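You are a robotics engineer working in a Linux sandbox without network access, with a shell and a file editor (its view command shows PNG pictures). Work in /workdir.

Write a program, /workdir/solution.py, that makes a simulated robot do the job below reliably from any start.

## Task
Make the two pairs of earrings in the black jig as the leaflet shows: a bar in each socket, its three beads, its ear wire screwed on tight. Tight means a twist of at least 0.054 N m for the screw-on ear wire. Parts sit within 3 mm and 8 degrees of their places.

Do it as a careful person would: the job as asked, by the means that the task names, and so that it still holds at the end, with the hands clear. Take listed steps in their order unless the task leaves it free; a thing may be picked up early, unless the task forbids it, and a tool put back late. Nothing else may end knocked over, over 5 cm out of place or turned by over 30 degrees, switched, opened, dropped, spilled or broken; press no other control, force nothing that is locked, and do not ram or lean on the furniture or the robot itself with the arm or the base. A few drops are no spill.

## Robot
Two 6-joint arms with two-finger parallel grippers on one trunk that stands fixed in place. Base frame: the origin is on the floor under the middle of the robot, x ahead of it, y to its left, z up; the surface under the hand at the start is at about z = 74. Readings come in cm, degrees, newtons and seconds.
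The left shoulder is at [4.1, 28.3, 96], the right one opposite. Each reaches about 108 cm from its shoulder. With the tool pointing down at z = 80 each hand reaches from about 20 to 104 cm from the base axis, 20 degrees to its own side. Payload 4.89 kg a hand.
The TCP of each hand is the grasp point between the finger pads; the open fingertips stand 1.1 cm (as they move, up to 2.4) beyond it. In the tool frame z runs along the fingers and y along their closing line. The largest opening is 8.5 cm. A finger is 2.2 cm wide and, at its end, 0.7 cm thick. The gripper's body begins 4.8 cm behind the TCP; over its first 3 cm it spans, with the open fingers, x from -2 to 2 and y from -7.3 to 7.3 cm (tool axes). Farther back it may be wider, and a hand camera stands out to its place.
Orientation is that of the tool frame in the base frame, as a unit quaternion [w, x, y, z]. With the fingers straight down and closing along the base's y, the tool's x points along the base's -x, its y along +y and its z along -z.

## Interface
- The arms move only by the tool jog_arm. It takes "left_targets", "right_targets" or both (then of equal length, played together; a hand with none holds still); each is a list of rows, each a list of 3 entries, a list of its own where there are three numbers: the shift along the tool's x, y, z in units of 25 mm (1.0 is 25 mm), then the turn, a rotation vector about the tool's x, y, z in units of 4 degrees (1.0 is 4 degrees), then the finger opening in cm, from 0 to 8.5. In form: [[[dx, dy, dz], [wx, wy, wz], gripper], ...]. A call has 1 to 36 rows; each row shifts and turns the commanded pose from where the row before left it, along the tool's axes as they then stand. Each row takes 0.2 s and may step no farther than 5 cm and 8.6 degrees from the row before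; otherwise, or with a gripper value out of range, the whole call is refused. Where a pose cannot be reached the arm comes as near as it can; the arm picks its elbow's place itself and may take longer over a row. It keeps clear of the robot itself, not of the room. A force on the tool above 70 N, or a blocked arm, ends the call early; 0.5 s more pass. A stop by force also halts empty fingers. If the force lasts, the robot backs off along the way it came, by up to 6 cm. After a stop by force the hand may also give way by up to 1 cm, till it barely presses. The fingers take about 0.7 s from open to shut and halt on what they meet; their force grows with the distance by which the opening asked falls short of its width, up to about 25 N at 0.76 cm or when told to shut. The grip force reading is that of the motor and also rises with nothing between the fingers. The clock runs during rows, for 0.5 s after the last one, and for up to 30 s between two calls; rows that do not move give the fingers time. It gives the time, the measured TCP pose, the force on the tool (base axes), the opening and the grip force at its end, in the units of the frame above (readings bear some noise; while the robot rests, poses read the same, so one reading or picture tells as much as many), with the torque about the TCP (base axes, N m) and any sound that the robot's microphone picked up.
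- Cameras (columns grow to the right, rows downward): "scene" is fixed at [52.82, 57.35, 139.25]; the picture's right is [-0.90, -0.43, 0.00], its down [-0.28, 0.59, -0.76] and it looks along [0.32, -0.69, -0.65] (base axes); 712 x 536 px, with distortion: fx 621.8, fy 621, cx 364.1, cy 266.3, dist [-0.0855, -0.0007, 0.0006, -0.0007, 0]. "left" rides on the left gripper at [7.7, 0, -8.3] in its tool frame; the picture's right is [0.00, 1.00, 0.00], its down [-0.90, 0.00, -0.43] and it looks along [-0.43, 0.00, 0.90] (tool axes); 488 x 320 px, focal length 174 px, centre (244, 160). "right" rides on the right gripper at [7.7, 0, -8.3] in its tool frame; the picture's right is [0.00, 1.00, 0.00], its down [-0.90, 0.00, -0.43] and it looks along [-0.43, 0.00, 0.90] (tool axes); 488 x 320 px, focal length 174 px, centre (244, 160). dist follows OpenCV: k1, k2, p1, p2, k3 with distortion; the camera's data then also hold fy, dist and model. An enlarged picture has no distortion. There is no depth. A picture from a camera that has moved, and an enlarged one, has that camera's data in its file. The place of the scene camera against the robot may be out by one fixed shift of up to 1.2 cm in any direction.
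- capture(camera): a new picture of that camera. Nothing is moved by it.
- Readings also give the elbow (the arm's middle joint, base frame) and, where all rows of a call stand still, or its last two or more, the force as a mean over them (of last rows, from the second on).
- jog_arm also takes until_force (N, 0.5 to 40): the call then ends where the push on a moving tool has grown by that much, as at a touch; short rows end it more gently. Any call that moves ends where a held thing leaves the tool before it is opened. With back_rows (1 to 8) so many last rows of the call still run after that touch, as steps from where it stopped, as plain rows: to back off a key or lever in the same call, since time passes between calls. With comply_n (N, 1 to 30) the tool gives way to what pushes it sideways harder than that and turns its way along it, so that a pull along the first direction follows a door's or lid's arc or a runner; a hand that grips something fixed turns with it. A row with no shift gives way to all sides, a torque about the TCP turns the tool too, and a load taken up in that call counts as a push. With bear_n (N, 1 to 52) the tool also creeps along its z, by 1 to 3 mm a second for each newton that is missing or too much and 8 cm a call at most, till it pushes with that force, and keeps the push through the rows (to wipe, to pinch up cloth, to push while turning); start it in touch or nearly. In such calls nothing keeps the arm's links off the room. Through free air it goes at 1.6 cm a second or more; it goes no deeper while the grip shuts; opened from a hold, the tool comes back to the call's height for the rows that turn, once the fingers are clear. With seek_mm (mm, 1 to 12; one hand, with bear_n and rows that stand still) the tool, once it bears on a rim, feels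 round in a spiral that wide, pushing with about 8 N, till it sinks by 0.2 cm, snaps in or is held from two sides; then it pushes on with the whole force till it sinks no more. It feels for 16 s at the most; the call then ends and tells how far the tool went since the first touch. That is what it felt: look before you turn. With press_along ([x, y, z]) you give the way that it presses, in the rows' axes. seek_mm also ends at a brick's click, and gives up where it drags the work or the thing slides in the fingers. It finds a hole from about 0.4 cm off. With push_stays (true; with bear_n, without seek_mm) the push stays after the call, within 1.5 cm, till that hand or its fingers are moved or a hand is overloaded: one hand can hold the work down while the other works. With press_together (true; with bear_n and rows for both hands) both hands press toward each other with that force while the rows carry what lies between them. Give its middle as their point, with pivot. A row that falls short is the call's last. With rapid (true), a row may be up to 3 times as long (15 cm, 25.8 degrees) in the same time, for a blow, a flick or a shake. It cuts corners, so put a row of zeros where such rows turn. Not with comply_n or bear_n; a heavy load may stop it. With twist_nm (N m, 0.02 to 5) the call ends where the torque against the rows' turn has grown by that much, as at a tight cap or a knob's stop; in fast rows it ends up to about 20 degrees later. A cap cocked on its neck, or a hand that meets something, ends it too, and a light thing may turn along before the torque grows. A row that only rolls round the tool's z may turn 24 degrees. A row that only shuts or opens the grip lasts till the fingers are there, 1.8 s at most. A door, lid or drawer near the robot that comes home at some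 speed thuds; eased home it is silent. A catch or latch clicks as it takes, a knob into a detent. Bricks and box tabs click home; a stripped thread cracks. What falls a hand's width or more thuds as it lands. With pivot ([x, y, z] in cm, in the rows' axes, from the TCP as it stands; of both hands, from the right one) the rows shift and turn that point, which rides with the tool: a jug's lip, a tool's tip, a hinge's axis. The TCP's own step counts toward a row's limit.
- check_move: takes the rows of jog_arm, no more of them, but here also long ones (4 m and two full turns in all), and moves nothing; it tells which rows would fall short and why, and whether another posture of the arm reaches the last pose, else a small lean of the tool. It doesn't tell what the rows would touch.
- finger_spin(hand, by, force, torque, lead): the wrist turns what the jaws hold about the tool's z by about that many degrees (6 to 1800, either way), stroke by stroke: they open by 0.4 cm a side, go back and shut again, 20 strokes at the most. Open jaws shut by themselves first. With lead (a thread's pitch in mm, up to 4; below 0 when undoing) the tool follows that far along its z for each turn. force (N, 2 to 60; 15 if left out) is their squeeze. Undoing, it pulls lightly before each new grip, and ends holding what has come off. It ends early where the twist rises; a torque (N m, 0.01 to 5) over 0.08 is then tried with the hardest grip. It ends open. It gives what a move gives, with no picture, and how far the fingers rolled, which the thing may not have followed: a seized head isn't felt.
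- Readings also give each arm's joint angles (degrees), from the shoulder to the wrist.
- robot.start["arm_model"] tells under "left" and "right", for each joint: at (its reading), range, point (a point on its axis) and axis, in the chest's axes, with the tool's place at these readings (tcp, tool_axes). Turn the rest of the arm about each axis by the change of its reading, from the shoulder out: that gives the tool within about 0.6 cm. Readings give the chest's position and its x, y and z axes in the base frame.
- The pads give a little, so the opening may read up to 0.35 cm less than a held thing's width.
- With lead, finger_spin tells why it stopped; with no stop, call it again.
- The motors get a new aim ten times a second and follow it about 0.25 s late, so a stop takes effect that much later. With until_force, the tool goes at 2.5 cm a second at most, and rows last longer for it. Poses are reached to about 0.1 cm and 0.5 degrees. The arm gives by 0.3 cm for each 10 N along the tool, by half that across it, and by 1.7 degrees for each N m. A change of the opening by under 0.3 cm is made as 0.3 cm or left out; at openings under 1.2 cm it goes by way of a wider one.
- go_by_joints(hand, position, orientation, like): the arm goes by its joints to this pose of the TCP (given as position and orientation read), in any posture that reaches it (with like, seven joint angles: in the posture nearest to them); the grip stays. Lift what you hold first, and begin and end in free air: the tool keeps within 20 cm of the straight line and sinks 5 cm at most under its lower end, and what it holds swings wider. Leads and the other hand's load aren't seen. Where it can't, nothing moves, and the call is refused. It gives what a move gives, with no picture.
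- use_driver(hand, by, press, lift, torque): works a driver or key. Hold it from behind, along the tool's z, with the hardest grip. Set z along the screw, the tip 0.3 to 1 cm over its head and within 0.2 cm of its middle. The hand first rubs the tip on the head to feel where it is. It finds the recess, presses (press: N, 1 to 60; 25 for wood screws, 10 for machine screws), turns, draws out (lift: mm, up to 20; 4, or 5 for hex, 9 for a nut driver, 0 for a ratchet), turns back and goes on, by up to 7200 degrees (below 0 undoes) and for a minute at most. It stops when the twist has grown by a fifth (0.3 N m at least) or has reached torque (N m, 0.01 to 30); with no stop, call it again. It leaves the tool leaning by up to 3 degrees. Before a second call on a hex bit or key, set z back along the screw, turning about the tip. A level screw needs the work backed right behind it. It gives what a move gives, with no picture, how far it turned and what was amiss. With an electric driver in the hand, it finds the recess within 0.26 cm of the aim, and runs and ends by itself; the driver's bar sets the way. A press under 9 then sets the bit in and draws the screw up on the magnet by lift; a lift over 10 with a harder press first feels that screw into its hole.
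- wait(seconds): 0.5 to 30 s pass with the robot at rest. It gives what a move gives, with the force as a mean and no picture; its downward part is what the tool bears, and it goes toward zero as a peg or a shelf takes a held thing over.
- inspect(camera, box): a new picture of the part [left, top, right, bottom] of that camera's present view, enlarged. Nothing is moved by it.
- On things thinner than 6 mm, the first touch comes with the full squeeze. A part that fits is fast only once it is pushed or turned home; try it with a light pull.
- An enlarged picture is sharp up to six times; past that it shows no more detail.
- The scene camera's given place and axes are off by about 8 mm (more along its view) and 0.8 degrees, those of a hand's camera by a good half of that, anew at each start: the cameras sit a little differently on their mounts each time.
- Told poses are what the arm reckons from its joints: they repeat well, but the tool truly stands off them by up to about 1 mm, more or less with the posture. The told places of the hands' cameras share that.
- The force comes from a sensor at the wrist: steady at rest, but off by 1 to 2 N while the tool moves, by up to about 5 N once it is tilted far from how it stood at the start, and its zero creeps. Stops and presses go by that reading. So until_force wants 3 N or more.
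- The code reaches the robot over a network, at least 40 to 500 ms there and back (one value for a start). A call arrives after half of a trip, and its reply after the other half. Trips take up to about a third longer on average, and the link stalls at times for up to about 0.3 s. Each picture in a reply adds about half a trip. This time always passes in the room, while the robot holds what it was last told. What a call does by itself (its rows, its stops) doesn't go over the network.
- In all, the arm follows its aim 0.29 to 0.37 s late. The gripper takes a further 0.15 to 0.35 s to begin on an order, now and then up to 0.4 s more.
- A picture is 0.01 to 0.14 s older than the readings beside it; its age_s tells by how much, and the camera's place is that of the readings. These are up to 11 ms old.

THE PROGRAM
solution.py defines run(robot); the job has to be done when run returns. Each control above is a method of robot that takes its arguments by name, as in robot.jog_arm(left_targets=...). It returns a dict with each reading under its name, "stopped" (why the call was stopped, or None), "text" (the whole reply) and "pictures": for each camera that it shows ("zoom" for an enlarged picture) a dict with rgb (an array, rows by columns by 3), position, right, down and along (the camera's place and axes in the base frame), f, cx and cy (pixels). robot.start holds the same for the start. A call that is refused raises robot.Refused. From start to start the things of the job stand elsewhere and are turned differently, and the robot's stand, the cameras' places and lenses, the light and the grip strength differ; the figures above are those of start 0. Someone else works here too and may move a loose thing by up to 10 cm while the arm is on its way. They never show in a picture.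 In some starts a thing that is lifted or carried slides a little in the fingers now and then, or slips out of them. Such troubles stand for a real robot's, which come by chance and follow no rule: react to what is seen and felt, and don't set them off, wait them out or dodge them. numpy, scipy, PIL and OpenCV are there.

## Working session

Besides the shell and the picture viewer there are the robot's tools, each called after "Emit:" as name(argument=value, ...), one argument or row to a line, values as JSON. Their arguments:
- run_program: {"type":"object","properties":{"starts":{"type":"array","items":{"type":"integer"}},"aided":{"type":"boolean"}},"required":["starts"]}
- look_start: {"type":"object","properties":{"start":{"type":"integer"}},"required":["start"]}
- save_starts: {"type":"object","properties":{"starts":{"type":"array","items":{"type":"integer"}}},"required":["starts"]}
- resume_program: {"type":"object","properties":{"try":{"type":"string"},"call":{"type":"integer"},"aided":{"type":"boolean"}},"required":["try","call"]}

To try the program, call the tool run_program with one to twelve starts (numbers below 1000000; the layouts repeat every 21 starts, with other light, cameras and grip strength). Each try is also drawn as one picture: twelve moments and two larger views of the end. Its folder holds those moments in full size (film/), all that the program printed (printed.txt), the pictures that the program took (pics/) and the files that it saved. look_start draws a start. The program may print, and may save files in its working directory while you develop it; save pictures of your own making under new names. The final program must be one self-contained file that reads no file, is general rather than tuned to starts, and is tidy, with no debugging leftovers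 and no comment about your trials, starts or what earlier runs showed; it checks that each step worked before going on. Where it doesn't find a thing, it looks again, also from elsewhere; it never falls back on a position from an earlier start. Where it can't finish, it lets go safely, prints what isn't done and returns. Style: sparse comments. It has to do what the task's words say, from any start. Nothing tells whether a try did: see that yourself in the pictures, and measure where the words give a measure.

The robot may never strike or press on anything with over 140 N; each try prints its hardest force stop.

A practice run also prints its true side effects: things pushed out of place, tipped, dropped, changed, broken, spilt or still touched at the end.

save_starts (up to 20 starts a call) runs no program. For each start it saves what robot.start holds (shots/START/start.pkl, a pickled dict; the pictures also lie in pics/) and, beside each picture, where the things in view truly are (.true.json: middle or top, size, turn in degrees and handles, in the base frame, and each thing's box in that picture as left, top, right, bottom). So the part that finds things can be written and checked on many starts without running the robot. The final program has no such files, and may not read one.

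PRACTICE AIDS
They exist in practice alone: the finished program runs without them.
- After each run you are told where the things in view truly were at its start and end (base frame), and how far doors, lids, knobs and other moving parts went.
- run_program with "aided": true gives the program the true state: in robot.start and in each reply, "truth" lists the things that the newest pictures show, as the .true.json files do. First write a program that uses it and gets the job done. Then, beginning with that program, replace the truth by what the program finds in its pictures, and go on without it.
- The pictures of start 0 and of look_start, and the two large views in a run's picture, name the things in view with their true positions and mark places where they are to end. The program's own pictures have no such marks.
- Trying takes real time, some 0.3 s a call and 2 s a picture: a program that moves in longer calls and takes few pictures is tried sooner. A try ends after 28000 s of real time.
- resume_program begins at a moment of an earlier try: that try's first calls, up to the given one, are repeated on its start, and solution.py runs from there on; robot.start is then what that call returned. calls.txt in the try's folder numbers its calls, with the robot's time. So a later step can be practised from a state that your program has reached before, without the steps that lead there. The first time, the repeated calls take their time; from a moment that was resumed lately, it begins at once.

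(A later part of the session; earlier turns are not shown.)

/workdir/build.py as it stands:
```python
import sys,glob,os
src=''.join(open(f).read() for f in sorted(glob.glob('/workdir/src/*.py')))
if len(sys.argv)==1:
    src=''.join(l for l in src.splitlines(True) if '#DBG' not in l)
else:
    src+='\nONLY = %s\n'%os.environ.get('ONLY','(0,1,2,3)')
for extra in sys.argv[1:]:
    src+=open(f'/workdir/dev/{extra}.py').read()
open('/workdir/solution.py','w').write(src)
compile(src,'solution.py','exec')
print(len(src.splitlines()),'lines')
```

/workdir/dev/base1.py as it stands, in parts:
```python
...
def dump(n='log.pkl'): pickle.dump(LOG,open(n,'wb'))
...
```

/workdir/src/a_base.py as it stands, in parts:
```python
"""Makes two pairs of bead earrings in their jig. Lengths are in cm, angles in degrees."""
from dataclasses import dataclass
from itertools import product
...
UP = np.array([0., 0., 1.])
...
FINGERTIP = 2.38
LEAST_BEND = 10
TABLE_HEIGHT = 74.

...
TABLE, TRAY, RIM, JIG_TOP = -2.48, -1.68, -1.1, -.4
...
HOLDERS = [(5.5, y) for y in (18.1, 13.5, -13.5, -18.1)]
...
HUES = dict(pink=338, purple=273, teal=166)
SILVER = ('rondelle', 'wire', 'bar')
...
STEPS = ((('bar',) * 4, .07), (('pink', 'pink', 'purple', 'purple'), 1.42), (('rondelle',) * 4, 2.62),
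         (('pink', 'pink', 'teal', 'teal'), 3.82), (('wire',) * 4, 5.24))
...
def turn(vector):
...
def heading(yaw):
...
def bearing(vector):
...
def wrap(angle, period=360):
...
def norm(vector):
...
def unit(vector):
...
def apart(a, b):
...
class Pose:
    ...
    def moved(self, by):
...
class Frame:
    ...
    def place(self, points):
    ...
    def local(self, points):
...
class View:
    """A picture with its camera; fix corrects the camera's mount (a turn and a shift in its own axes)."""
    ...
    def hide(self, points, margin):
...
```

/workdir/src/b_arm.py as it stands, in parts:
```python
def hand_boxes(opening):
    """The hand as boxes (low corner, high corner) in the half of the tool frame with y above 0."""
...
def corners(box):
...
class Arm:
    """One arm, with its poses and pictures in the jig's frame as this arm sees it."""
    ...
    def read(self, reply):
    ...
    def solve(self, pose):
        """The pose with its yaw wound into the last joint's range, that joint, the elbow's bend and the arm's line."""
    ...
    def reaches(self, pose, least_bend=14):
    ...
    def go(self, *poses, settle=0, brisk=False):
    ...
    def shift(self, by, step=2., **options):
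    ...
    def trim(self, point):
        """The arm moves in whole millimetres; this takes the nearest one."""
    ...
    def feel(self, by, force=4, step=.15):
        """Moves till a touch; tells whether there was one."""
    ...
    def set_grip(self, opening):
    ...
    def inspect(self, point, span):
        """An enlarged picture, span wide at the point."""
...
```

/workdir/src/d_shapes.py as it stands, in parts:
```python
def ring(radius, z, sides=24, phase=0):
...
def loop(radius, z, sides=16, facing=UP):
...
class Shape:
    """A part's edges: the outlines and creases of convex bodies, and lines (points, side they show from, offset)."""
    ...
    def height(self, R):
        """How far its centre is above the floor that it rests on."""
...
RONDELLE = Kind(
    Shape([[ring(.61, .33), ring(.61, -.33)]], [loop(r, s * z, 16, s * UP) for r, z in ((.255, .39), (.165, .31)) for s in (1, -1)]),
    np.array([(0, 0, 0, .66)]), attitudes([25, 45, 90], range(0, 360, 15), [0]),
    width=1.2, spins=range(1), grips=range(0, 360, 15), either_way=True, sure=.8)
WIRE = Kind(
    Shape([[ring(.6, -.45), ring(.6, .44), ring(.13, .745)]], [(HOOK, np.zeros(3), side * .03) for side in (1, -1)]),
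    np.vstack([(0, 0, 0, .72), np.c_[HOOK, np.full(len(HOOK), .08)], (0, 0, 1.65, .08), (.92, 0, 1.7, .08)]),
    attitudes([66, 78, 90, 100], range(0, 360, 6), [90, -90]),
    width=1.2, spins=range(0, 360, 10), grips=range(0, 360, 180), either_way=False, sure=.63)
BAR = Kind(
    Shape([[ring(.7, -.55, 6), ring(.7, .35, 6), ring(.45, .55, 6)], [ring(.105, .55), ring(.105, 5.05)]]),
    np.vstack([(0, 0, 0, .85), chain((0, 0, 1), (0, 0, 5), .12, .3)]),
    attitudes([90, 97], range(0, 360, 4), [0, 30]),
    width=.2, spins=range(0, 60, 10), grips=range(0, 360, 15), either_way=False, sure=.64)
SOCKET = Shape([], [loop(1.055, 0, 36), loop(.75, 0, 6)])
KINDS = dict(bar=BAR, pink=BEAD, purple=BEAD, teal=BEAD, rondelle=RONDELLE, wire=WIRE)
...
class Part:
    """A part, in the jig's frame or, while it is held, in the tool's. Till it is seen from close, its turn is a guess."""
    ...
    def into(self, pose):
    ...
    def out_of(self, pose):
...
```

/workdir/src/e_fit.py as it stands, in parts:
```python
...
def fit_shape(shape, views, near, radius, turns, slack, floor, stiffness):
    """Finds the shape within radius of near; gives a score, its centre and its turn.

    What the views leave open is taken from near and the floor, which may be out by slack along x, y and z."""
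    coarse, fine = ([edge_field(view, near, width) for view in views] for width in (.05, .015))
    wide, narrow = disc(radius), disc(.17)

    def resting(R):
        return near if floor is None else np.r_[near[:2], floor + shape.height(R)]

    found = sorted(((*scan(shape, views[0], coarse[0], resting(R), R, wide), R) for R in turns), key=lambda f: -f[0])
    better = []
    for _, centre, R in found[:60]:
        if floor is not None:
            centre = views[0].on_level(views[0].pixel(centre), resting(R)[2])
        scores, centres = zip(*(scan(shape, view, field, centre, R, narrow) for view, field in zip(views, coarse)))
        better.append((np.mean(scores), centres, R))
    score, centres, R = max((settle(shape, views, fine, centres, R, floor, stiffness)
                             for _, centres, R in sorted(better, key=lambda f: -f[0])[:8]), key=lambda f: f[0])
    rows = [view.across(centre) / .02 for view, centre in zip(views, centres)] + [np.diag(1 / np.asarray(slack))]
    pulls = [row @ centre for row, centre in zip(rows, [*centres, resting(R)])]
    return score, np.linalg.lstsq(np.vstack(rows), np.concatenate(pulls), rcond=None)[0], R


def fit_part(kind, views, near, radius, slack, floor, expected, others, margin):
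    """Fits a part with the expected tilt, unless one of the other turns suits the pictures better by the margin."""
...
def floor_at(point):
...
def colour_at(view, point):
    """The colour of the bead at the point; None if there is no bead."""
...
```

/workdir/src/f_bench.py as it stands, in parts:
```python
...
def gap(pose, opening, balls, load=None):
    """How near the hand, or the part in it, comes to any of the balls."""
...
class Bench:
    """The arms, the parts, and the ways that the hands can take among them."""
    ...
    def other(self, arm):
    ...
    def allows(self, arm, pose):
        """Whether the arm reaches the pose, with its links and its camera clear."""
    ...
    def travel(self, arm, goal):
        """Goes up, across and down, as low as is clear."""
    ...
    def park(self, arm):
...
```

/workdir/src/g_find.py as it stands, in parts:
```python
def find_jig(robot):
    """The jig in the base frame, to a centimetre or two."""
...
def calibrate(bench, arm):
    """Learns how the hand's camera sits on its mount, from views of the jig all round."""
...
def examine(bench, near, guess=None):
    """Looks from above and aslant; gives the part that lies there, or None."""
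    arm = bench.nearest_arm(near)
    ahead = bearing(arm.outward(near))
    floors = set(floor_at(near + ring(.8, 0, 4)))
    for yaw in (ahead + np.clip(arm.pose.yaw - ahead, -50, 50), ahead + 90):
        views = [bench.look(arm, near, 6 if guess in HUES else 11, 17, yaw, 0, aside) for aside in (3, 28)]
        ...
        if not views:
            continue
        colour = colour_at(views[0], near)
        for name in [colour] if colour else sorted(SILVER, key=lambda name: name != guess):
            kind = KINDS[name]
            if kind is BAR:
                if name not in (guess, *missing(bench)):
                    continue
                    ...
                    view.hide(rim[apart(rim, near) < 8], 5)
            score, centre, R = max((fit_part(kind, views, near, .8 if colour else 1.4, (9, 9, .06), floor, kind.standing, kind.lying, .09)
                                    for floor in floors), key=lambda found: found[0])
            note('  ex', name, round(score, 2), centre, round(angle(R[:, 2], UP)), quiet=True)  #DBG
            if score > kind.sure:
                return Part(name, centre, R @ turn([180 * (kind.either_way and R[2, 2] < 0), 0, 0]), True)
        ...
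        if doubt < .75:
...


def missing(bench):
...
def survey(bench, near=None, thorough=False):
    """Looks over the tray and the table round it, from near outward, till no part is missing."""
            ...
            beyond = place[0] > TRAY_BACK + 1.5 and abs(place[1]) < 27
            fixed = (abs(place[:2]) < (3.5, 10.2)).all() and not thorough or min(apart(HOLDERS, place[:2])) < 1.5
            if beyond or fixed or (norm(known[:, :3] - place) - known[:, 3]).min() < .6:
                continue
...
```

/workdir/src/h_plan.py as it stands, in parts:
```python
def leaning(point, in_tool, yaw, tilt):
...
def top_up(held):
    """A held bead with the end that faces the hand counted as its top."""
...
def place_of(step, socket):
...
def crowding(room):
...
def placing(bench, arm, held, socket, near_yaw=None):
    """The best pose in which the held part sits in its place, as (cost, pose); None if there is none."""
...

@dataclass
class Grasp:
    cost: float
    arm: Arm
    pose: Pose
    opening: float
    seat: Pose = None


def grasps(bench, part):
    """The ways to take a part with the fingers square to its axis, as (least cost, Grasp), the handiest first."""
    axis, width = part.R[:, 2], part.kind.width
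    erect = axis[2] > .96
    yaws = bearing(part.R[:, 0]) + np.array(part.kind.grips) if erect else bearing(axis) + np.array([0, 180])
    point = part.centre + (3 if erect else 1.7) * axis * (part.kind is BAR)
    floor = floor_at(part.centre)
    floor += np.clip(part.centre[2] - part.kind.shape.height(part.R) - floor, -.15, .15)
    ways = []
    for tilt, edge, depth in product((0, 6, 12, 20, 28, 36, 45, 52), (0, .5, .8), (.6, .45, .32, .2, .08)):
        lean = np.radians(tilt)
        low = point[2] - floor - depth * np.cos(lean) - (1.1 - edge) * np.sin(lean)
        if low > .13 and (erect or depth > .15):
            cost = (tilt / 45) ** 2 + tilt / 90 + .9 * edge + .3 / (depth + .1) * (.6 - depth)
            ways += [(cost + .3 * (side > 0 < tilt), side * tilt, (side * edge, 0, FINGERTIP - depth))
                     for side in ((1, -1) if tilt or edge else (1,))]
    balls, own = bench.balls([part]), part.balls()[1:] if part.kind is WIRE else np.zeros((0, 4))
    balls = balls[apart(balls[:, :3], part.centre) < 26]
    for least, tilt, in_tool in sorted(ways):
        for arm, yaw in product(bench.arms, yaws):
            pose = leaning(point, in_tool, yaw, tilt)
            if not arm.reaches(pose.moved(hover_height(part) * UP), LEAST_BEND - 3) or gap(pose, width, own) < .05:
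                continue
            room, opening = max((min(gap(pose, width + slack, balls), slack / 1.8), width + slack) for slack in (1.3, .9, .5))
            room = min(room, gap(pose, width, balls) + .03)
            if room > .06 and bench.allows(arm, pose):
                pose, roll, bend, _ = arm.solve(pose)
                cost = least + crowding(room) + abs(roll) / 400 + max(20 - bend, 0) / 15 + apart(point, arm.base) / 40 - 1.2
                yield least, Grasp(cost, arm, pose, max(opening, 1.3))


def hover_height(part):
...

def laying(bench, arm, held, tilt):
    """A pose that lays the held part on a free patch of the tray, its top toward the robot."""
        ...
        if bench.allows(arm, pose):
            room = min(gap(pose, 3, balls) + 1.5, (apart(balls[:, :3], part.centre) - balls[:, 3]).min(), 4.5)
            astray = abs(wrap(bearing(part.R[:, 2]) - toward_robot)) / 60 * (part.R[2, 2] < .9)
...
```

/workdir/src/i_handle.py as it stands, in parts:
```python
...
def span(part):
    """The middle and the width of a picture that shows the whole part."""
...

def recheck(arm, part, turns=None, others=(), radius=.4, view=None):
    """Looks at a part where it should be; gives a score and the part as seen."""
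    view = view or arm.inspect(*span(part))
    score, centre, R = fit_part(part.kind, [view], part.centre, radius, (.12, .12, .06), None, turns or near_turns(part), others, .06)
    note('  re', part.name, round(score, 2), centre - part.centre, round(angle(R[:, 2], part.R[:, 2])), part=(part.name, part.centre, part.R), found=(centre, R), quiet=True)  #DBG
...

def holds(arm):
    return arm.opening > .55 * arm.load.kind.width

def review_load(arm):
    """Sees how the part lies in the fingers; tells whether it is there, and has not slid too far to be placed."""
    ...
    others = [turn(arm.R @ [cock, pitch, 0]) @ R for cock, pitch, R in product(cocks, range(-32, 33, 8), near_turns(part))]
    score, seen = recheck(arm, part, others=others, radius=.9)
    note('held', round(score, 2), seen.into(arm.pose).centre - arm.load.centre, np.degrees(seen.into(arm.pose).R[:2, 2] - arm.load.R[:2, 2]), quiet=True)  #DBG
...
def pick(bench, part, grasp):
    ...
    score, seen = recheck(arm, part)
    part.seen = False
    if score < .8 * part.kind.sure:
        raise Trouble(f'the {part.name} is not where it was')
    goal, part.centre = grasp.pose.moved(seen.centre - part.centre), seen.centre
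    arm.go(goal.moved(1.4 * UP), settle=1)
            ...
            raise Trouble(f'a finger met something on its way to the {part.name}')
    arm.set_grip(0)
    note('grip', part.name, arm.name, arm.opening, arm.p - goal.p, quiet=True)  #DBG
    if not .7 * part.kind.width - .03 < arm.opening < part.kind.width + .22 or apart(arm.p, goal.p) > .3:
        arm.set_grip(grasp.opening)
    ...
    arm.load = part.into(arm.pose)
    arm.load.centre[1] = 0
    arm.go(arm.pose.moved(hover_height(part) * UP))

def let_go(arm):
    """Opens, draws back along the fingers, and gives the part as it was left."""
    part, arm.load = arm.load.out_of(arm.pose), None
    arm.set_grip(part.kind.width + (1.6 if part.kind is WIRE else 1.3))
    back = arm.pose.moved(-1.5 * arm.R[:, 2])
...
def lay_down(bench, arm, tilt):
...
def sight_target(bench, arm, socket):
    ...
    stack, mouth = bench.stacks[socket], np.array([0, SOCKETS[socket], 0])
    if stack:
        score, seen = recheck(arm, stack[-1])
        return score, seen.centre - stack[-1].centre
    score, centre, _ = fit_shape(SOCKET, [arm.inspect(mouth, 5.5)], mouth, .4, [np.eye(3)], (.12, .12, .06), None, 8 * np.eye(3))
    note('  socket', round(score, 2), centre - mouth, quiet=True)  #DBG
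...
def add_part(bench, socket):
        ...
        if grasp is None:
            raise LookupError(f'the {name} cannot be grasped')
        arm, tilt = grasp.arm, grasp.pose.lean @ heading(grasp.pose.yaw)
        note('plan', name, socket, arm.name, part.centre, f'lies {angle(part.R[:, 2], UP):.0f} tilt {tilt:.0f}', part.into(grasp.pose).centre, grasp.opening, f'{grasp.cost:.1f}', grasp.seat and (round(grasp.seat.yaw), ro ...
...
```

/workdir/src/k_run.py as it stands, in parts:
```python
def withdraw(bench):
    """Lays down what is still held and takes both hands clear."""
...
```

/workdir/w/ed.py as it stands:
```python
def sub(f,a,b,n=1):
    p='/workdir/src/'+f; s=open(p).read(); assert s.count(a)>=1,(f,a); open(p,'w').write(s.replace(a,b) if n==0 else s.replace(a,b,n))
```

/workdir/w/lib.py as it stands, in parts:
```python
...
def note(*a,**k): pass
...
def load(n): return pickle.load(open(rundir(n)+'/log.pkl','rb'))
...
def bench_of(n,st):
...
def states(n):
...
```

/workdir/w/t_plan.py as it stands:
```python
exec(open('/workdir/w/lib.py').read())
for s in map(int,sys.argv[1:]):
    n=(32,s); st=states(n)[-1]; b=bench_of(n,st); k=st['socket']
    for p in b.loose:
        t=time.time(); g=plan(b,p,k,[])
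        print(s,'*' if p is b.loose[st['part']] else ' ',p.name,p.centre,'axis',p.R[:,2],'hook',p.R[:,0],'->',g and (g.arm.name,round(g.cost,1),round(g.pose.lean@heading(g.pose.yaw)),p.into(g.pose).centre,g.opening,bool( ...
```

```bash
cd /workdir; cat > w/mkex.py <<'E'
# collects the silver examine views of a run into w/ex<run>.pkl
exec(open('/workdir/w/lib.py').read())
out=[]; run=int(sys.argv[1])
for s in map(int,sys.argv[2:]):
    i=-1; cal={}; pics=[]; done=-1
    for name,kw,d in load((run,s)):
        if name!='tag':
            i+=1
            if name=='inspect': pics.append((i,kw['camera'],d['pictures']['zoom'],{k:v for k,v in last.items() if k.startswith(kw['camera'])}))
            else: last=d
        elif 'origin' in kw: cal[d[1]]=(kw['origin'],kw['yaw'],kw['fix'])
        elif d[0]=='  ex' and d[1] in SILVER:
            if done!=i: out.append(dict(s=s,call=i,pics=pics[-2:],cal=cal[pics[-1][1]],res=[])); done=i
            out[-1]['res'].append(d[1:])
pickle.dump(out,open(f'/workdir/w/ex{run}.pkl','wb')); print(len(out))
E
python3 w/mkex.py 32 1 2 3 5 6 7 10 11 12 13 14 19
cat >> w/lib.py <<'E'
def ex_views(g):
    vs=[]; J=Frame(*g['cal'][:2])
    for i,cam,p,r in g['pics']:
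        v=View(dict(p,rgb=cv2.imdecode(p['rgb'],1)),J,g['cal'][2]); w,x,y,z=r[cam+'_orientation']; R=J.R.T@Rotation.from_quat([x,y,z,w]).as_matrix()
        for box,side in product(hand_boxes(r[cam+'_opening'])[:3],(1,-1)): v.hide(corners(box)*[1,side,1]@R.T+J.local(r[cam+'_position']),2)
        vs.append(v)
    return vs
E
cat > w/t_ron.py <<'E'
exec(open('/workdir/w/lib.py').read())
G=pickle.load(open('/workdir/w/ex32.pkl','rb'))
def kind(g):
    r={x[0]:x for x in g['res']}
    if g['s']==2 and abs(g['res'][0][2][:2]-[-3.8,2.95]).max()<.4: return 'edge'
    if 'wire' in r and r['wire'][1]>.63: return 'wire'
    if 'rondelle' in r and r['rondelle'][1]>.76: return 'flat'
    if 'bar' in r and r['bar'][1]>.64: return 'bar'
    return 'none'
sets={}
for g in G: sets.setdefault(kind(g),[]).append(g)
def shape(r,z,r2,z2):
    return Shape([[ring(r,z),ring(r,-z),ring(r2,z2),ring(r2,-z2)]],[loop(q,s*h,n,s*UP) for q,h,n in ((.255,.39,16),(.165,.31,16),(r,z,24)) for s in (1,-1)],crease=100)
for label,sh in (('old',RONDELLE.shape),('a',shape(.61,.33,.52,.4)),('b',shape(.61,.3,.52,.4)),('c',Shape([[ring(.61,.38),ring(.61,-.38)]],[loop(r,s*z,16,s*UP) for r,z in ((.255,.39),(.165,.31)) for s in (1,-1)]))):
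    RONDELLE.shape=sh; print(label)
    for k in ('edge','flat','wire','none'):
        res=[]
        for g in sets[k][::(4 if k in('flat','wire') else 1)]:
            near=g['res'][-1][2]; s,c,R=fit_part(RONDELLE,ex_views(g),near,1.4,(9,9,.06),float(floor_at(near)),RONDELLE.standing,RONDELLE.lying,.09)
            res.append(s)
        print('  ',k,np.sort(res))
E
time python3 w/t_ron.py
```

```text
185
old
   edge [0.45 0.61 0.63 0.64 0.66 0.67 0.69 0.7 ]
   flat [0.8  0.83 0.87 0.88 0.89 0.91 0.92 0.92 0.93 0.93 0.93 0.96 0.97 0.99]
   wire [0.48 0.51 0.56 0.57 0.58 0.59 0.6  0.62 0.62 0.63 0.66 0.68 0.71]
   none [0.07 0.22 0.22 0.22 0.26 0.33 0.35 0.35 0.37 0.37 0.45 0.46 0.47 0.51 0.57 0.58 0.59 0.66]
a
   edge [0.55 0.68 0.7  0.71 0.74 0.75 0.78 0.79]
   flat [0.81 0.82 0.84 0.92 0.92 0.93 0.93 0.94 0.94 0.95 0.95 0.97 0.98 0.99]
   wire [0.52 0.56 0.59 0.59 0.6  0.63 0.63 0.63 0.64 0.65 0.67 0.67 0.69]
   none [0.07 0.18 0.19 0.25 0.25 0.33 0.33 0.35 0.41 0.43 0.47 0.49 0.52 0.52 0.58 0.6  0.62 0.7 ]
b
   edge [0.56 0.62 0.69 0.7  0.7  0.72 0.73 0.73]
   flat [0.82 0.82 0.84 0.88 0.91 0.92 0.93 0.93 0.94 0.95 0.95 0.97 0.97 0.99]
   wire [0.49 0.53 0.6  0.61 0.62 0.62 0.63 0.64 0.65 0.66 0.68 0.7  0.71]
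   none [0.06 0.17 0.19 0.22 0.28 0.33 0.36 0.36 0.39 0.41 0.44 0.47 0.56 0.57 0.59 0.6  0.61 0.67]
c
   edge [0.65 0.72 0.72 0.74 0.78 0.78 0.8  0.8 ]
   flat [0.8  0.8  0.88 0.88 0.89 0.91 0.92 0.93 0.93 0.93 0.94 0.96 0.98 0.98]
   wire [0.52 0.56 0.57 0.57 0.62 0.64 0.64 0.65 0.65 0.65 0.69 0.69 0.69]
   none [0.05 0.13 0.18 0.21 0.26 0.3  0.31 0.34 0.36 0.4  0.41 0.42 0.45 0.48 0.48 0.51 0.51 0.65]
real	1m0.875s
user	0m58.256s
sys	0m2.783s
```

```bash
cd /workdir; cp -r src /tmp/src_032; cat > /tmp/e.py <<'E'
exec(open('/workdir/w/ed.py').read())
sub('d_shapes.py','ring(.61, .33), ring(.61, -.33)','ring(.61, .38), ring(.61, -.38)')
sub('d_shapes.py','either_way=True, sure=.8)','either_way=True, sure=.77)')
# priors as matrices
sub('e_fit.py','may be out by slack along x, y and z."""','may be out by the columns of slack."""')
sub('e_fit.py','[np.diag(1 / np.asarray(slack))]','[np.linalg.inv(slack)]')
sub('d_shapes.py','SOCKET = Shape(','ON_FLOOR, IN_PLACE, IN_FINGERS = np.diag([9, 9, .06]), np.diag([.12, .12, .06]), np.diag([.06, .1, .2])\nSOCKET = Shape(')
sub('g_find.py','(9, 9, .06)','ON_FLOOR')
sub('g_find.py',"""        colour = colour_at(views[0], near)
""","""        colour = colour_at(views[0], near)
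        suspects = {guess, *missing(bench)} & set(SILVER)
""")
sub('g_find.py',"if name not in (guess, *missing(bench)):","if name not in suspects:")
sub('g_find.py',"if score > kind.sure:","if score > (min(kind.sure, .66) if suspects == {name} else kind.sure):")
sub('g_find.py',"fixed = (abs(place[:2]) < (3.5, 10.2)).all() and not thorough or min(apart(HOLDERS, place[:2])) < 1.5\n            if beyond or fixed or",
 "fixed = (abs(place[:2]) < (3.5, 10.2)).all() or min(apart(HOLDERS, place[:2])) < 1.5\n            if beyond or fixed and not thorough or")
sub('i_handle.py',"def recheck(arm, part, turns=None, others=(), radius=.4, view=None):","def recheck(arm, part, turns=None, others=(), radius=.4, view=None, slack=IN_PLACE):")
sub('i_handle.py',"radius, (.12, .12, .06), None, turns","radius, slack, None, turns")
sub('i_handle.py',"[np.eye(3)], (.12, .12, .06), None","[np.eye(3)], IN_PLACE, None")
E
python3 /tmp/e.py; cat w/t_held4.py
```

```text
exec(open('/workdir/w/lib.py').read())
def things(d):
    T=d.get('truth') or []
    return T['things'] if isinstance(T,dict) else T
for s in map(int,sys.argv[2:]):
    n=(int(sys.argv[1]),s); L=load(n); C=[l for l in L if l[0]!='tag']; i=-1; out=[]
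    for name,kw,d in L:
        if name!='tag': i+=1
        elif d[0]=='grip' and d[1] not in('bar','wire'):
            arm=d[2]; seq=[]
            for j in range(i-1,i+3):
                r=C[j][2]
                if C[j][0]!='jog_arm': continue
                w,x,y,z=r[arm+'_orientation']; Rt=Rotation.from_quat([x,y,z,w]).as_matrix(); p=np.array(r[arm+'_position'])
                T=[Rt.T@(np.array(t['centre'])-p) for t in things(r)]; T=[t for t in T if norm(t[:2])<1.2 and abs(t[2])<4]
                seq.append(T[0][2] if T else np.nan)
            out.append(f"{d[1][0]}{arm[0]}{seq[0]:.1f}"+''.join(f"{10*(v-seq[0]):+.0f}" for v in seq[1:])); sq=C[i][2][arm+'_grip_force']
    print(s,sq,' '.join(out))
```

```bash
cd /workdir; cat > /tmp/e.py <<'E'
exec(open('/workdir/w/ed.py').read())
s=open('/workdir/src/h_plan.py').read()
a=s.index('@dataclass\nclass Grasp'); b=s.index('def laying(')
new='''@dataclass
class Grasp:
    cost: float
    arm: Arm
    pose: Pose
    width: float
    opening: float
    seat: Pose = None


def holds_on(part):
    """Where the fingers can close on a part, as (point, yaws, width). All but the first only serve to lay it elsewhere."""
    kind, axis = part.kind, part.R[:, 2]
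    if axis[2] > .96:
        return [(part.centre + 3 * axis * (kind is BAR), bearing(part.R[:, 0]) + np.array(kind.grips), kind.width)]
    yaws, along = bearing(axis) + np.array([0, 180]), unit(axis * [1, 1, 0])
    ends = kind.shape.points @ (along @ part.R)
    middle = part.centre + along * (ends.max() + ends.min()) / 2 + .4 * part.R[:, 0] * (kind is WIRE)
    holds = [(part.centre + 1.7 * axis * (kind is BAR), yaws, kind.width), (middle, yaws + 90, np.ptp(ends))]
    return holds + [(part.centre + part.R @ (.475, 0, 1.9), yaws, 1.05)] * (kind is WIRE)


def grasps(bench, part, point, yaws, width):
    """The ways to close the fingers on that point, as (least cost, Grasp), the handiest first."""
    floor = floor_at(part.centre)
    floor = max(floor + np.clip(part.centre[2] - part.kind.shape.height(part.R) - floor, -.15, .15), floor_at(point) - .15)
    ways = []
    for tilt, edge, depth in product((0, 6, 12, 20, 28, 36, 45, 52), (0, .5, .8), (.6, .45, .32, .2, .08)):
        lean = np.radians(tilt)
        low = point[2] - floor - depth * np.cos(lean) - (1.1 - edge) * np.sin(lean)
        if low > .13 and (part.R[2, 2] > .96 or depth > .15):
            cost = (tilt / 45) ** 2 + tilt / 90 + .9 * edge + .3 / (depth + .1) * (.6 - depth)
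            ways += [(cost + .3 * (side > 0 < tilt), side * tilt, (side * edge, 0, FINGERTIP - depth))
                     for side in ((1, -1) if tilt or edge else (1,))]
    balls, outline = bench.balls([part]), part.kind.shape.points[::3] @ part.R.T + part.centre
    balls, outline = balls[apart(balls[:, :3], part.centre) < 26], np.c_[outline, np.zeros(len(outline))]
    for least, tilt, in_tool in sorted(ways):
        for arm, yaw in product(bench.arms, yaws):
            pose = leaning(point, in_tool, yaw, tilt)
            if not arm.reaches(pose.moved(hover_height(part) * UP), LEAST_BEND - 3):
                continue
            if part.kind is WIRE and gap(pose, width + .3, outline) < .13:
                continue
            room, opening = max((min(gap(pose, width + slack, balls), slack / 1.8), width + slack) for slack in (1.3, .9, .5))
            room = min(room, gap(pose, width, balls) + .03)
            if room > .06 and bench.allows(arm, pose):
                pose, roll, bend, _ = arm.solve(pose)
                cost = least + crowding(room) + abs(roll) / 400 + max(20 - bend, 0) / 15 + apart(point, arm.base) / 40 - 1.2
                yield least, Grasp(cost, arm, pose, width, max(opening, 1.3))


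def hover_height(part):
    return 3.6 if part.kind in (BAR, WIRE) and part.R[2, 2] > .9 else 2.6


def plan(bench, part, socket, tried):
    """The best grasp from which the part can go straight to its place, or else any that can lay it elsewhere."""
    direct, any_way, known = None, None, {}
    for rank, hold in enumerate(holds_on(part)):
        for least, grasp in grasps(bench, part, *hold):
            if direct and (rank or least + .3 > direct.cost):
                return direct
            grasp.cost += rank + 2 * sum(apart(grasp.pose.p, old.p) < 1.5 and abs(wrap(grasp.pose.yaw - old.yaw, 180)) < 20 for old in tried)
            if any_way is None or grasp.cost < any_way.cost:
                any_way = grasp
            if rank or direct and grasp.cost > direct.cost:
                continue
            held = part.into(grasp.pose)
            key = grasp.arm, *np.round(top_up(held).R[:, 2], 1), part.kind is BAR and round(bearing(held.R[:, 0]) % 60 / 4)
            if key not in known:
                known[key] = placing(bench, grasp.arm, held, socket)
            if known[key] and (direct is None or grasp.cost + known[key][0] < direct.cost):
                direct = replace(grasp, cost=grasp.cost + known[key][0], seat=known[key][1])
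    return direct or any_way


'''
open('/workdir/src/h_plan.py','w').write(s[:a]+new+s[b:])
sub('a_base.py','import dataclass','import dataclass, replace')
sub('h_plan.py','gap(pose, 3, balls) + 1.5','gap(pose, arm.opening + 1.6, balls) + 1.5')
sub('i_handle.py',"if not .7 * part.kind.width - .03 < arm.opening < part.kind.width + .22 or","if not .7 * grasp.width - .03 < arm.opening < grasp.width + .22 or")
sub('i_handle.py',"arm.load.centre[1] = 0","arm.load.centre[1] = part.into(goal).centre[1]")
sub('i_handle.py',"arm.set_grip(part.kind.width + (1.6 if part.kind is WIRE else 1.3))","arm.set_grip(arm.opening + (1.6 if part.kind is WIRE else 1.3))")
E
python3 /tmp/e.py; sed -i 's/g.opening,bool/round(g.width,2),round(g.opening,2),bool/' w/t_plan.py; python3 w/t_plan.py 1 3 5 7 11 12 13 14 19 | sed 's/np.float64//g'
cat > w/t_rand.py <<'E'
# random lying/standing parts near obstacles: how often is there no grasp?
exec(open('/workdir/w/lib.py').read())
rng=np.random.default_rng(int(sys.argv[2])); name=sys.argv[1]; kind=KINDS[name]; res=[]
B=[bench_of((32,s),states((32,s))[-1]) for s in (1,3,11,12,19)]
step=[i for i,(n,_) in enumerate(STEPS) if name in n][0]
for b in B: b.loose=[]; b.stacks=[s[:step] for s in b.stacks]
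while len(res)<int(sys.argv[3]):
    b=B[len(res)%len(B)]
    if name=='wire': R=turn([0,0,rng.uniform(0,360)])@turn([0,90,0])@turn([0,0,rng.choice([75,-75])])
    elif name=='rondelle': R=turn([0,0,rng.uniform(0,360)])@turn([0,rng.choice([0,0,90]),0])
    else: R=turn([0,0,rng.uniform(0,360)])@turn([0,rng.choice([0,25,57,90]),0])
    c=np.array([rng.uniform(-21,10),rng.uniform(-30,30),0]); c[2]=floor_at(c)+kind.shape.height(R)
    if floor_at(c)==JIG_TOP: continue
    p=Part(name,c,R); pts=kind.shape.points@R.T+c
    d=(apart(pts[::4,None],b.fixed[:,:3])-b.fixed[:,3]).min()
    if not 0<d<.4 or len(set(floor_at(pts)))>1: continue
    b.loose=[p]; g=plan(b,p,1,[]); res.append(0 if g is None else 1 if g.seat is None else 2)
    if g is None: print(len(res)%len(B),c,R[:,2],R[:,0])
print(name,np.bincount(res))
E
(python3 w/t_rand.py wire 0 150 > /tmp/o1 &  python3 w/t_rand.py rondelle 0 100 > /tmp/o2; wait); cat /tmp/o1 /tmp/o2
```

```text
1   wire [-14.67 -18.1   -1.1 ] axis [1.   0.04 0.02] hook [ 0.05 -0.97 -0.25] -> ('right', (3.9), -36, array([-0.8 , -0.  ,  2.06]), 1.2, 2.5, True) 0.2
1   wire [-11.63   4.11  -1.13] axis [0.24 0.97 0.02] hook [ 0.94 -0.22 -0.25] -> ('left', (7.0), -52, array([-0.8 , -0.  ,  2.18]), 1.2, 1.7, True) 0.2
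1 * wire [-15.62  17.44  -1.11] axis [-0.27  0.96  0.04] hook [ 0.93  0.27 -0.25] -> ('left', (3.8), 0, array([ 1.19, -1.02,  1.96]), (2.98), (3.48), False) 0.3
1   wire [-13.57   3.3   -1.14] axis [ 0.18 -0.98 -0.02] hook [-0.98 -0.18 -0.11] -> ('left', (2.0), 0, array([-0.4 ,  1.02,  2.02]), (2.96), (4.26), False) 0.5
3   wire [-16.   -25.19  -1.2 ] axis [ 0.33  0.95 -0.02] hook [ 0.95 -0.33  0.  ] -> ('right', (4.7), 0, array([2.4 , 0.47, 2.02]), 1.05, 1.55, False) 0.3
3   wire [-18.95  18.96  -1.92] axis [-0.15 -0.99  0.03] hook [-0.96  0.14 -0.26] -> ('left', (1.7), 0, array([-0.39,  1.02,  1.96]), (2.97), (4.27), False) 0.3
3 * wire [-16.32   3.7   -1.17] axis [0.   1.   0.03] hook [ 0.98  0.   -0.17] -> ('right', (2.7), 0, array([ 1.19, -1.02,  1.99]), (2.98), (4.28), False) 0.4
5   wire [-14.81 -24.95  -1.17] axis [0.31 0.95 0.02] hook [ 0.95 -0.31 -0.1 ] -> ('right', (5.4), -45, array([-0.8 ,  0.  ,  2.06]), 1.2, 1.7, True) 0.3
5   wire [-14.8  -11.58  -1.13] axis [ 0.1  -0.99  0.01] hook [-0.98 -0.1  -0.15] -> ('right', (5.5), -36, array([-0.8 ,  0.  ,  2.06]), 1.2, 1.7, True) 0.2
5 * wire [-18.5   16.33  -1.93] axis [-0.01 -1.   -0.02] hook [-0.98  0.01 -0.18] -> ('left', (2.2), 0, array([-0.39,  1.02,  1.99]), (2.96), (3.86), False) 0.3
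7   wire [ -0.21 -18.61  -1.08] axis [-0.98  0.2   0.05] hook [ 0.19  0.97 -0.16] -> ('right', (6.5), -52, array([-0.8 ,  0.  ,  2.18]), 1.2, 2.5, True) 0.3
7   wire [-13.38  -6.87  -1.13] axis [ 0.03 -1.   -0.01] hook [-0.99 -0.03 -0.12] -> ('right', (4.3), -36, array([-0.8 ,  0.  ,  2.06]), 1.2, 2.5, True) 0.3
7   wire [-12.11   4.48  -1.11] axis [-0.69 -0.73  0.03] hook [-0.71  0.66 -0.25] -> ('left', (4.3), -36, array([-0.8 , -0.  ,  2.06]), 1.2, 2.5, True) 0.4
7 * wire [-15.75   7.18  -1.1 ] axis [0.1  0.99 0.04] hook [ 0.97 -0.09 -0.23] -> ('left', (2.3), 0, array([ 0.89, -1.02,  1.97]), (2.98), (4.28), False) 0.4
11 * wire [  1.28 -10.38  -1.1 ] axis [ 0.89  0.45 -0.01] hook [ 0.45 -0.88 -0.16] -> ('right', (3.0), 0, array([ 0.89, -1.02,  1.99]), (2.96), (3.86), False) 0.3
12   wire [ -2.72 -19.84  -1.11] axis [-0.8  0.6  0. ] hook [0.58 0.77 0.25] -> ('right', (5.2), -36, array([-0.8 ,  0.  ,  2.06]), 1.2, 2.5, True) 0.3
12   wire [ -9.32 -11.84  -1.1 ] axis [-0.05 -1.   -0.01] hook [-1.    0.05  0.07] -> ('right', (1.5), 0, array([-0.5 , -0.  ,  1.93]), 1.2, 2.5, False) 0.4
12 * wire [ 7.37 28.11 -1.93] axis [-0.68  0.73  0.03] hook [ 0.7   0.66 -0.27] -> ('right', (3.0), 0, array([-2.4 , -0.46,  1.99]), 1.05, 2.35, False) 0.3
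13   wire [-18.29  -5.96  -1.95] axis [ 0.38 -0.92  0.01] hook [-0.9  -0.37 -0.21] -> None 0.3
13   wire [-10.27  -6.12  -1.14] axis [-0.96 -0.27  0.05] hook [-0.27  0.96 -0.11] -> ('left', (4.5), -36, array([-0.8 ,  0.  ,  2.06]), 1.2, 2.5, True) 0.3
13   wire [-10.29  -2.34  -1.13] axis [-0.88 -0.48 -0.  ] hook [-0.47  0.86 -0.18] -> ('left', (4.6), -36, array([-0.8 , -0.  ,  2.06]), 1.2, 2.5, True) 0.3
13 * wire [-18.45   7.55  -1.8 ] axis [0.71 0.51 0.48] hook [ 0.53 -0.84  0.12] -> ('left', (4.4), 0, array([ 1.2 , -0.72,  1.83]), (2.85), (4.15), False) 0.8
14 * wire [-15.53 -17.42  -1.11] axis [-0.02 -1.    0.  ] hook [-1.    0.02 -0.07] -> ('right', (2.7), 0, array([0.4 , 1.03, 2.03]), (2.95), (3.85), False) 0.3
19   wire [  0.45 -18.09  -1.23] axis [-0. -0.  1.] hook [-0.  1.  0.] -> ('right', (1.7), 0, array([0.  , 0.  , 2.06]), 1.2, 2.5, True) 0.1
19   wire [-8.3  -9.47 -1.11] axis [-0.89  0.44  0.06] hook [ 0.41  0.87 -0.28] -> ('right', (4.2), -36, array([-0.8 , -0.  ,  2.06]), 1.2, 2.5, True) 0.2
19 * wire [-18.77  11.18  -1.93] axis [-0.06 -1.   -0.01] hook [-0.99  0.06 -0.16] -> ('left', (1.9), 0, array([-0.4 ,  1.02,  2.  ]), (2.96), (4.26), False) 0.3
2 [ 8.71 25.54 -1.08] [ 0.38 -0.92  0.  ] [ 0.89  0.37 -0.26]
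1 [-4.08  6.74 -1.08] [-0.54  0.84  0.  ] [ 0.81  0.52 -0.26]
1 [-3.93 25.3  -1.08] [ 0.93 -0.36  0.  ] [ 0.35  0.9  -0.26]
4 [-18.37 -19.72  -1.88] [-0.04 -1.    0.  ] [ 0.97 -0.04 -0.26]
0 [ 9.64 12.11 -1.08] [-0.36 -0.93  0.  ] [ 0.9  -0.35 -0.26]
4 [ -6.21 -27.88  -1.88] [ 0.7  -0.72  0.  ] [ 0.69  0.67 -0.26]
0 [ 9.84 17.23 -1.08] [-0.81 -0.58  0.  ] [ 0.56 -0.79 -0.26]
0 [-4.9  27.89 -1.88] [-0.92  0.39  0.  ] [-0.38 -0.89 -0.26]
0 [  9.08 -11.74  -1.08] [0.3  0.95 0.  ] [ 0.92 -0.29 -0.26]
0 [-6.39 25.46 -1.08] [0.94 0.35 0.  ] [ 0.34 -0.91 -0.26]
wire [10 66 74]
3 [-18.31  12.51  -1.87] [ 0.72 -0.7   0.  ] [ 0. -0. -1.]
2 [-15.3  -25.54  -1.29] [0. 0. 1.] [-0.95 -0.33  0.  ]
3 [  9.94 -25.27  -1.29] [0. 0. 1.] [-0.86  0.51  0.  ]
0 [ 9.89 -4.57 -1.07] [0.95 0.33 0.  ] [ 0.  0. -1.]
4 [-18.17  -0.56  -1.87] [-0.36 -0.93  0.  ] [-0. -0. -1.]
4 [ 9.99 10.02 -1.07] [0.97 0.25 0.  ] [ 0.  0. -1.]
4 [-16.01   4.32  -1.07] [-0.79 -0.61  0.  ] [-0. -0. -1.]
0 [-16.07  -5.81  -1.07] [-0.88  0.47  0.  ] [-0.  0. -1.]
4 [  9.87 -21.53  -1.29] [0. 0. 1.] [ 0.98 -0.18  0.  ]
0 [ 5.9  25.61 -1.07] [-0.63 -0.78  0.  ] [-0. -0. -1.]
1 [  1.42 -27.29  -1.87] [0.13 0.99 0.  ] [ 0.  0. -1.]
rondelle [11 13 76]
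```

```bash
cd /workdir; cat > /tmp/e.py <<'E'
exec(open('/workdir/w/ed.py').read())
sub('h_plan.py','def laying(','''def dragging(bench, part):
    """The arm, the pose and the way by which shut fingertips can draw a hemmed-in part into the open."""
    balls, own = bench.balls([part]), part.balls()[:, None]
    balls = balls[apart(balls[:, :3], part.centre) < 26]

    def room(by):
        return min((norm(own[..., :3] + by - balls[:, :3]) - own[..., 3] - balls[:, 3]).min(), 1.2)

    way = max(1.8 * heading(np.arange(0, 360, 15)), key=lambda way: room(.2 * way) + room(.5 * way) + room(way))
    top, options = part.centre + (part.kind.shape.height(part.R) - .1) * UP, []
    for arm, yaw, (tilt, edge) in product(bench.arms, range(0, 360, 15), ((0, 0), (0, .7), (0, -.7), (12, .9), (24, .9))):
        pose = leaning(top, (edge, 0, FINGERTIP), yaw, tilt)
        clear = min(gap(pose, 0, balls), gap(pose.moved(way), 0, balls))
        if clear > .05 and all(bench.allows(arm, pose.moved(by)) for by in (way, 2 * UP)):
            pose, roll, _, _ = arm.solve(pose)
            cost = crowding(clear + .3) + tilt / 12 + abs(edge) + abs(roll) / 400 + apart(top, arm.base) / 80
            options.append((cost - abs(pose.R[:, 0] @ way) / 6, arm, pose))
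    if not options:
        raise LookupError(f'the {part.name} cannot be grasped')
    return *min(options, key=lambda option: option[0])[1:], way


def laying(''')
sub('i_handle.py','def let_go(','''def drag(bench, part):
    arm, pose, way = dragging(bench, part)
    bench.park(bench.other(arm))
    arm.grip = 0
    bench.travel(arm, pose.moved(2 * UP))
    arm.trim(pose.p + 2 * UP)
    if arm.feel(-2.4 * UP, 3):
        note('drag', part.name, arm.name, arm.p - pose.p, way, arm.force)  #DBG
        arm.shift(way, .3, bear_n=4)
        note('dragged', arm.p - pose.p, arm.force, arm.reply['stopped'])  #DBG
        part.centre = part.centre + .8 * way
    part.seen, arm.grip = False, 3
    arm.go(arm.pose.moved(2.5 * UP))


def let_go(''')
sub('i_handle.py',"    part.seen, arm.grip = False, 3\n    arm.go(arm.pose.moved(2.5 * UP))\n","    part.seen = False\n    arm.shift(2.5 * UP)\n    arm.grip = 3\n")
sub('i_handle.py',"""            raise LookupError(f'the {name} cannot be grasped')
""","""            drag(bench, part)
            continue
""")
sub('i_handle.py',"""    if stack:
        score, seen = recheck(arm, stack[-1])
        return score, seen.centre - stack[-1].centre
""","""    for part in stack[:-3:-1]:
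        view = arm.inspect(*span(part))
        view.hide(arm.load.kind.shape.points @ (arm.R @ arm.load.R).T + arm.load.out_of(arm.pose).centre, 2)
        score, seen = recheck(arm, part, view=view)
        if score > .5 or part is stack[-2:][0]:
            return score, seen.centre - part.centre
""")
sub('i_handle.py',"others=others, radius=.9)","others=others * (part.kind is not BAR), radius=.9, slack=arm.R @ IN_FINGERS)")
sub('i_handle.py',"def holds(arm):\n    return arm.opening > .55 * arm.load.kind.width","def holds(arm):\n    return arm.opening > arm.grip + .11")
sub('i_handle.py',"    arm.set_grip(0)\n    note('grip'","    arm.set_grip(max(grasp.width - PINCH, 0))\n    note('grip'")
sub('a_base.py',"LEAST_BEND = 10","LEAST_BEND = 10\nPINCH = 9")
E
python3 /tmp/e.py; cat dev/exp.py | head -30; sed -i 's/    if g is None: print(len(res)%len(B),c,R\[:,2\],R\[:,0\])/    if g is None:\n        try: a,q,w=dragging(b,p); d=(a.name,round(q.yaw),q.lean,p.into(q).centre,w)\n        except LookupError: d=None\n        print(len(res)%len(B),c,R[:,2],R[:,0],d)/' w/t_rand.py; (python3 w/t_rand.py wire 0 150 > /tmp/o1 &  python3 w/t_rand.py rondelle 0 100 > /tmp/o2; wait); cat /tmp/o1 /tmp/o2
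```

```text
def run(robot):
    bench = restore(robot); L, R = bench.arms; s = 1
    finish(bench, s, 11)
    print(bench.tight, stack_truth(robot, R, s))
    relocate(bench); print([(a.jig.origin, a.jig.yaw) for a in bench.arms])
    withdraw(bench)
2 [ 8.71 25.54 -1.08] [ 0.38 -0.92  0.  ] [ 0.89  0.37 -0.26] ('left', 15, array([0., 0., 0.]), array([0.  , 0.  , 2.88]), array([-1.27, -1.27,  0.  ]))
1 [-4.08  6.74 -1.08] [-0.54  0.84  0.  ] [ 0.81  0.52 -0.26] ('left', -15, array([ 0., -0.,  0.]), array([-0.7 , -0.  ,  2.88]), array([-1.8,  0. ,  0. ]))
1 [-3.93 25.3  -1.08] [ 0.93 -0.36  0.  ] [ 0.35  0.9  -0.26] ('left', -30, array([ 0., -0.,  0.]), array([0.  , 0.  , 2.88]), array([ 0.9 , -1.56,  0.  ]))
4 [-18.37 -19.72  -1.88] [-0.04 -1.    0.  ] [ 0.97 -0.04 -0.26] ('right', -90, array([-0., -0.,  0.]), array([0.  , 0.  , 2.88]), array([-1.8,  0. ,  0. ]))
0 [ 9.64 12.11 -1.08] [-0.36 -0.93  0.  ] [ 0.9  -0.35 -0.26] ('left', -15, array([23.18, -6.21,  0.  ]), array([ 1.1 , -0.  ,  2.84]), array([-1.8,  0. ,  0. ]))
4 [ -6.21 -27.88  -1.88] [ 0.7  -0.72  0.  ] [ 0.69  0.67 -0.26] None
0 [ 9.84 17.23 -1.08] [-0.81 -0.58  0.  ] [ 0.56 -0.79 -0.26] ('left', -15, array([11.59, -3.11,  0.  ]), array([1.  , 0.  , 2.87]), array([-1.8,  0. ,  0. ]))
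0 [-4.9  27.89 -1.88] [-0.92  0.39  0.  ] [-0.38 -0.89 -0.26] ('left', 0, array([0., 0., 0.]), array([0.  , 0.  , 2.88]), array([0. , 1.8, 0. ]))
0 [  9.08 -11.74  -1.08] [0.3  0.95 0.  ] [ 0.92 -0.29 -0.26] ('right', 0, array([0., 0., 0.]), array([0.  , 0.  , 2.88]), array([-1.8,  0. ,  0. ]))
0 [-6.39 25.46 -1.08] [0.94 0.35 0.  ] [ 0.34 -0.91 -0.26] ('left', 15, array([0., 0., 0.]), array([0.  , 0.  , 2.88]), array([-1.27, -1.27,  0.  ]))
wire [10 66 74]
3 [-18.31  12.51  -1.87] [ 0.72 -0.7   0.  ] [ 0. -0. -1.] ('left', -90, array([-0., -0.,  0.]), array([0.  , 0.  , 2.89]), array([-1.8,  0. ,  0. ]))
2 [-15.3  -25.54  -1.29] [0. 0. 1.] [-0.95 -0.33  0.  ] ('right', 0, array([0., 0., 0.]), array([0.  , 0.  , 2.67]), array([0.47, 1.74, 0.  ]))
3 [  9.94 -25.27  -1.29] [0. 0. 1.] [-0.86  0.51  0.  ] ('right', 0, array([0., 0., 0.]), array([-0.7 ,  0.  ,  2.67]), array([-1.56,  0.9 ,  0.  ]))
0 [ 9.89 -4.57 -1.07] [0.95 0.33 0.  ] [ 0.  0. -1.] ('right', 0, array([0., 0., 0.]), array([-0.7 , -0.  ,  2.89]), array([-1.8,  0. ,  0. ]))
4 [-18.17  -0.56  -1.87] [-0.36 -0.93  0.  ] [-0. -0. -1.] ('right', -90, array([-0., -0.,  0.]), array([0.  , 0.  , 2.89]), array([-1.8,  0. ,  0. ]))
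4 [ 9.99 10.02 -1.07] [0.97 0.25 0.  ] [ 0.  0. -1.] ('right', -30, array([ 0., -0.,  0.]), array([0.  , 0.  , 2.89]), array([-1.8,  0. ,  0. ]))
4 [-16.01   4.32  -1.07] [-0.79 -0.61  0.  ] [-0. -0. -1.] ('right', -30, array([ 0., -0.,  0.]), array([0.  , 0.  , 2.89]), array([1.8, 0. , 0. ]))
0 [-16.07  -5.81  -1.07] [-0.88  0.47  0.  ] [-0.  0. -1.] ('right', 15, array([0., 0., 0.]), array([0.  , 0.  , 2.89]), array([1.8, 0. , 0. ]))
4 [  9.87 -21.53  -1.29] [0. 0. 1.] [ 0.98 -0.18  0.  ] None
0 [ 5.9  25.61 -1.07] [-0.63 -0.78  0.  ] [-0. -0. -1.] ('left', -60, array([ 0., -0.,  0.]), array([0.  , 0.  , 2.89]), array([-0. , -1.8,  0. ]))
1 [  1.42 -27.29  -1.87] [0.13 0.99 0.  ] [ 0.  0. -1.] ('right', -90, array([-0., -0.,  0.]), array([0.7 , 0.  , 2.89]), array([-0. , -1.8,  0. ]))
rondelle [11 13 76]
```

```bash
cd /workdir; cat > /tmp/a.py <<'E'
exec(open('/workdir/w/lib.py').read())
b=bench_of((32,19),states((32,19))[-1]); b.loose=[]
for a in b.arms:
    print(a.base,a.upper,a.fore)
    for p in ((-6.21,-27.88,1),(9.87,-21.53,1),(5.5,-18.1,4)):
        print([round(a.solve(leaning(p,(0,0,0),0,t))[2]) for t in (0,12,24,36,45)], b.allows(a,leaning(p,(0,0,0),0,0)))
E
python3 /tmp/a.py
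```

```text
[-78.4   51.89  19.4 ] 42.49928180399659 39.193378999473204
[0, 0, 0, 0, 0] False
[0, 0, 0, 0, 0] False
[0, 0, 0, 0, 0] False
[-78.28 -31.56  19.55] 42.50385832244494 39.200930988015486
[83, 93, 102, 107, 110] True
[35, 54, 66, 74, 77] True
[49, 64, 75, 82, 86] True
```

```bash
cd /workdir; cat > dev/exp.py <<'E'

def run(robot):
    global PINCH
    jig = find_jig(robot)
    bench = Bench([Arm(robot, name, jig) for name in ('left', 'right')])
    for arm in bench.arms:
        calibrate(bench, arm)
    survey(bench)
    coin = int(np.asarray(robot.start['pictures']['scene']['rgb']).sum())
    def desc(p): return p and (p.name, p.centre, p.R[:, 2], p.R[:, 0])
    bench.stacks[1] = [Part(n[1], place_of(k, 1), np.eye(3)) for k, (n, _) in enumerate(STEPS[:4])]
    full = bench.stacks[1]
    for part in [p for p in bench.loose if p.name == 'wire']:
        g = plan(bench, part, 1, [])
        if g and g.seat: continue
        coin += 1
        note('WIRE', desc(part), g and round(g.width, 2))
        try:
            if g is None or coin % 2:
                drag(bench, part)
            else:
                PINCH = 9
                pick(bench, part, g); note('picked', g.arm.opening)
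                lay_down(bench, g.arm, g.pose.lean @ heading(g.pose.yaw)); part = bench.loose[-1]; note('laid', desc(part))
            found = examine(bench, part.centre, 'wire')
            bench.loose.remove(part)
            if found: bench.loose.append(found)
            g = found and plan(bench, found, 1, [])
            note('AFTER', desc(found), g and (round(g.cost, 1), bool(g.seat)))
        except (Trouble, LookupError) as t:
            note('TROUBLE', t)
            for a in bench.arms: a.load = None
    todo = [p for p in bench.loose if p.name == 'rondelle'] + [p for p in bench.loose if p.name in HUES][:5]
    for k, part in enumerate(todo):
        PINCH = (9, .5, .33)[(k + coin) % 3]
        bench.stacks[1] = full[:2 if part.name == 'rondelle' else 1]
        try:
            if not part.seen:
                found = examine(bench, part.centre, part.name); bench.loose.remove(part)
                if not found: continue
                part = found; bench.loose.append(part)
            g = plan(bench, part, 1, [])
            if g is None or k == 8:
                note('PART', desc(part)); drag(bench, part); note('AFTER', desc(examine(bench, part.centre, part.name))); continue
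            arm = g.arm
            note('pinch', PINCH, round(g.pose.lean @ heading(g.pose.yaw)), quiet=True)
            pick(bench, part, g)
            here = arm.pose
            arm.go(here.moved([0, 0, 3]), here.moved([-3, 0, 3]), here.moved(UP * 1), settle=1)
            review_load(arm)
            arm.shift(-2.6 * UP); arm.feel(-1.5 * UP)
            bench.loose.append(let_go(arm))
        except (Trouble, LookupError) as t:
            note('TROUBLE', part.name, PINCH, t)
            for a in bench.arms: a.load = None
            if k > 3: break
    withdraw(bench)
E
python3 build.py exp wrap
```

```text
1531 lines
```

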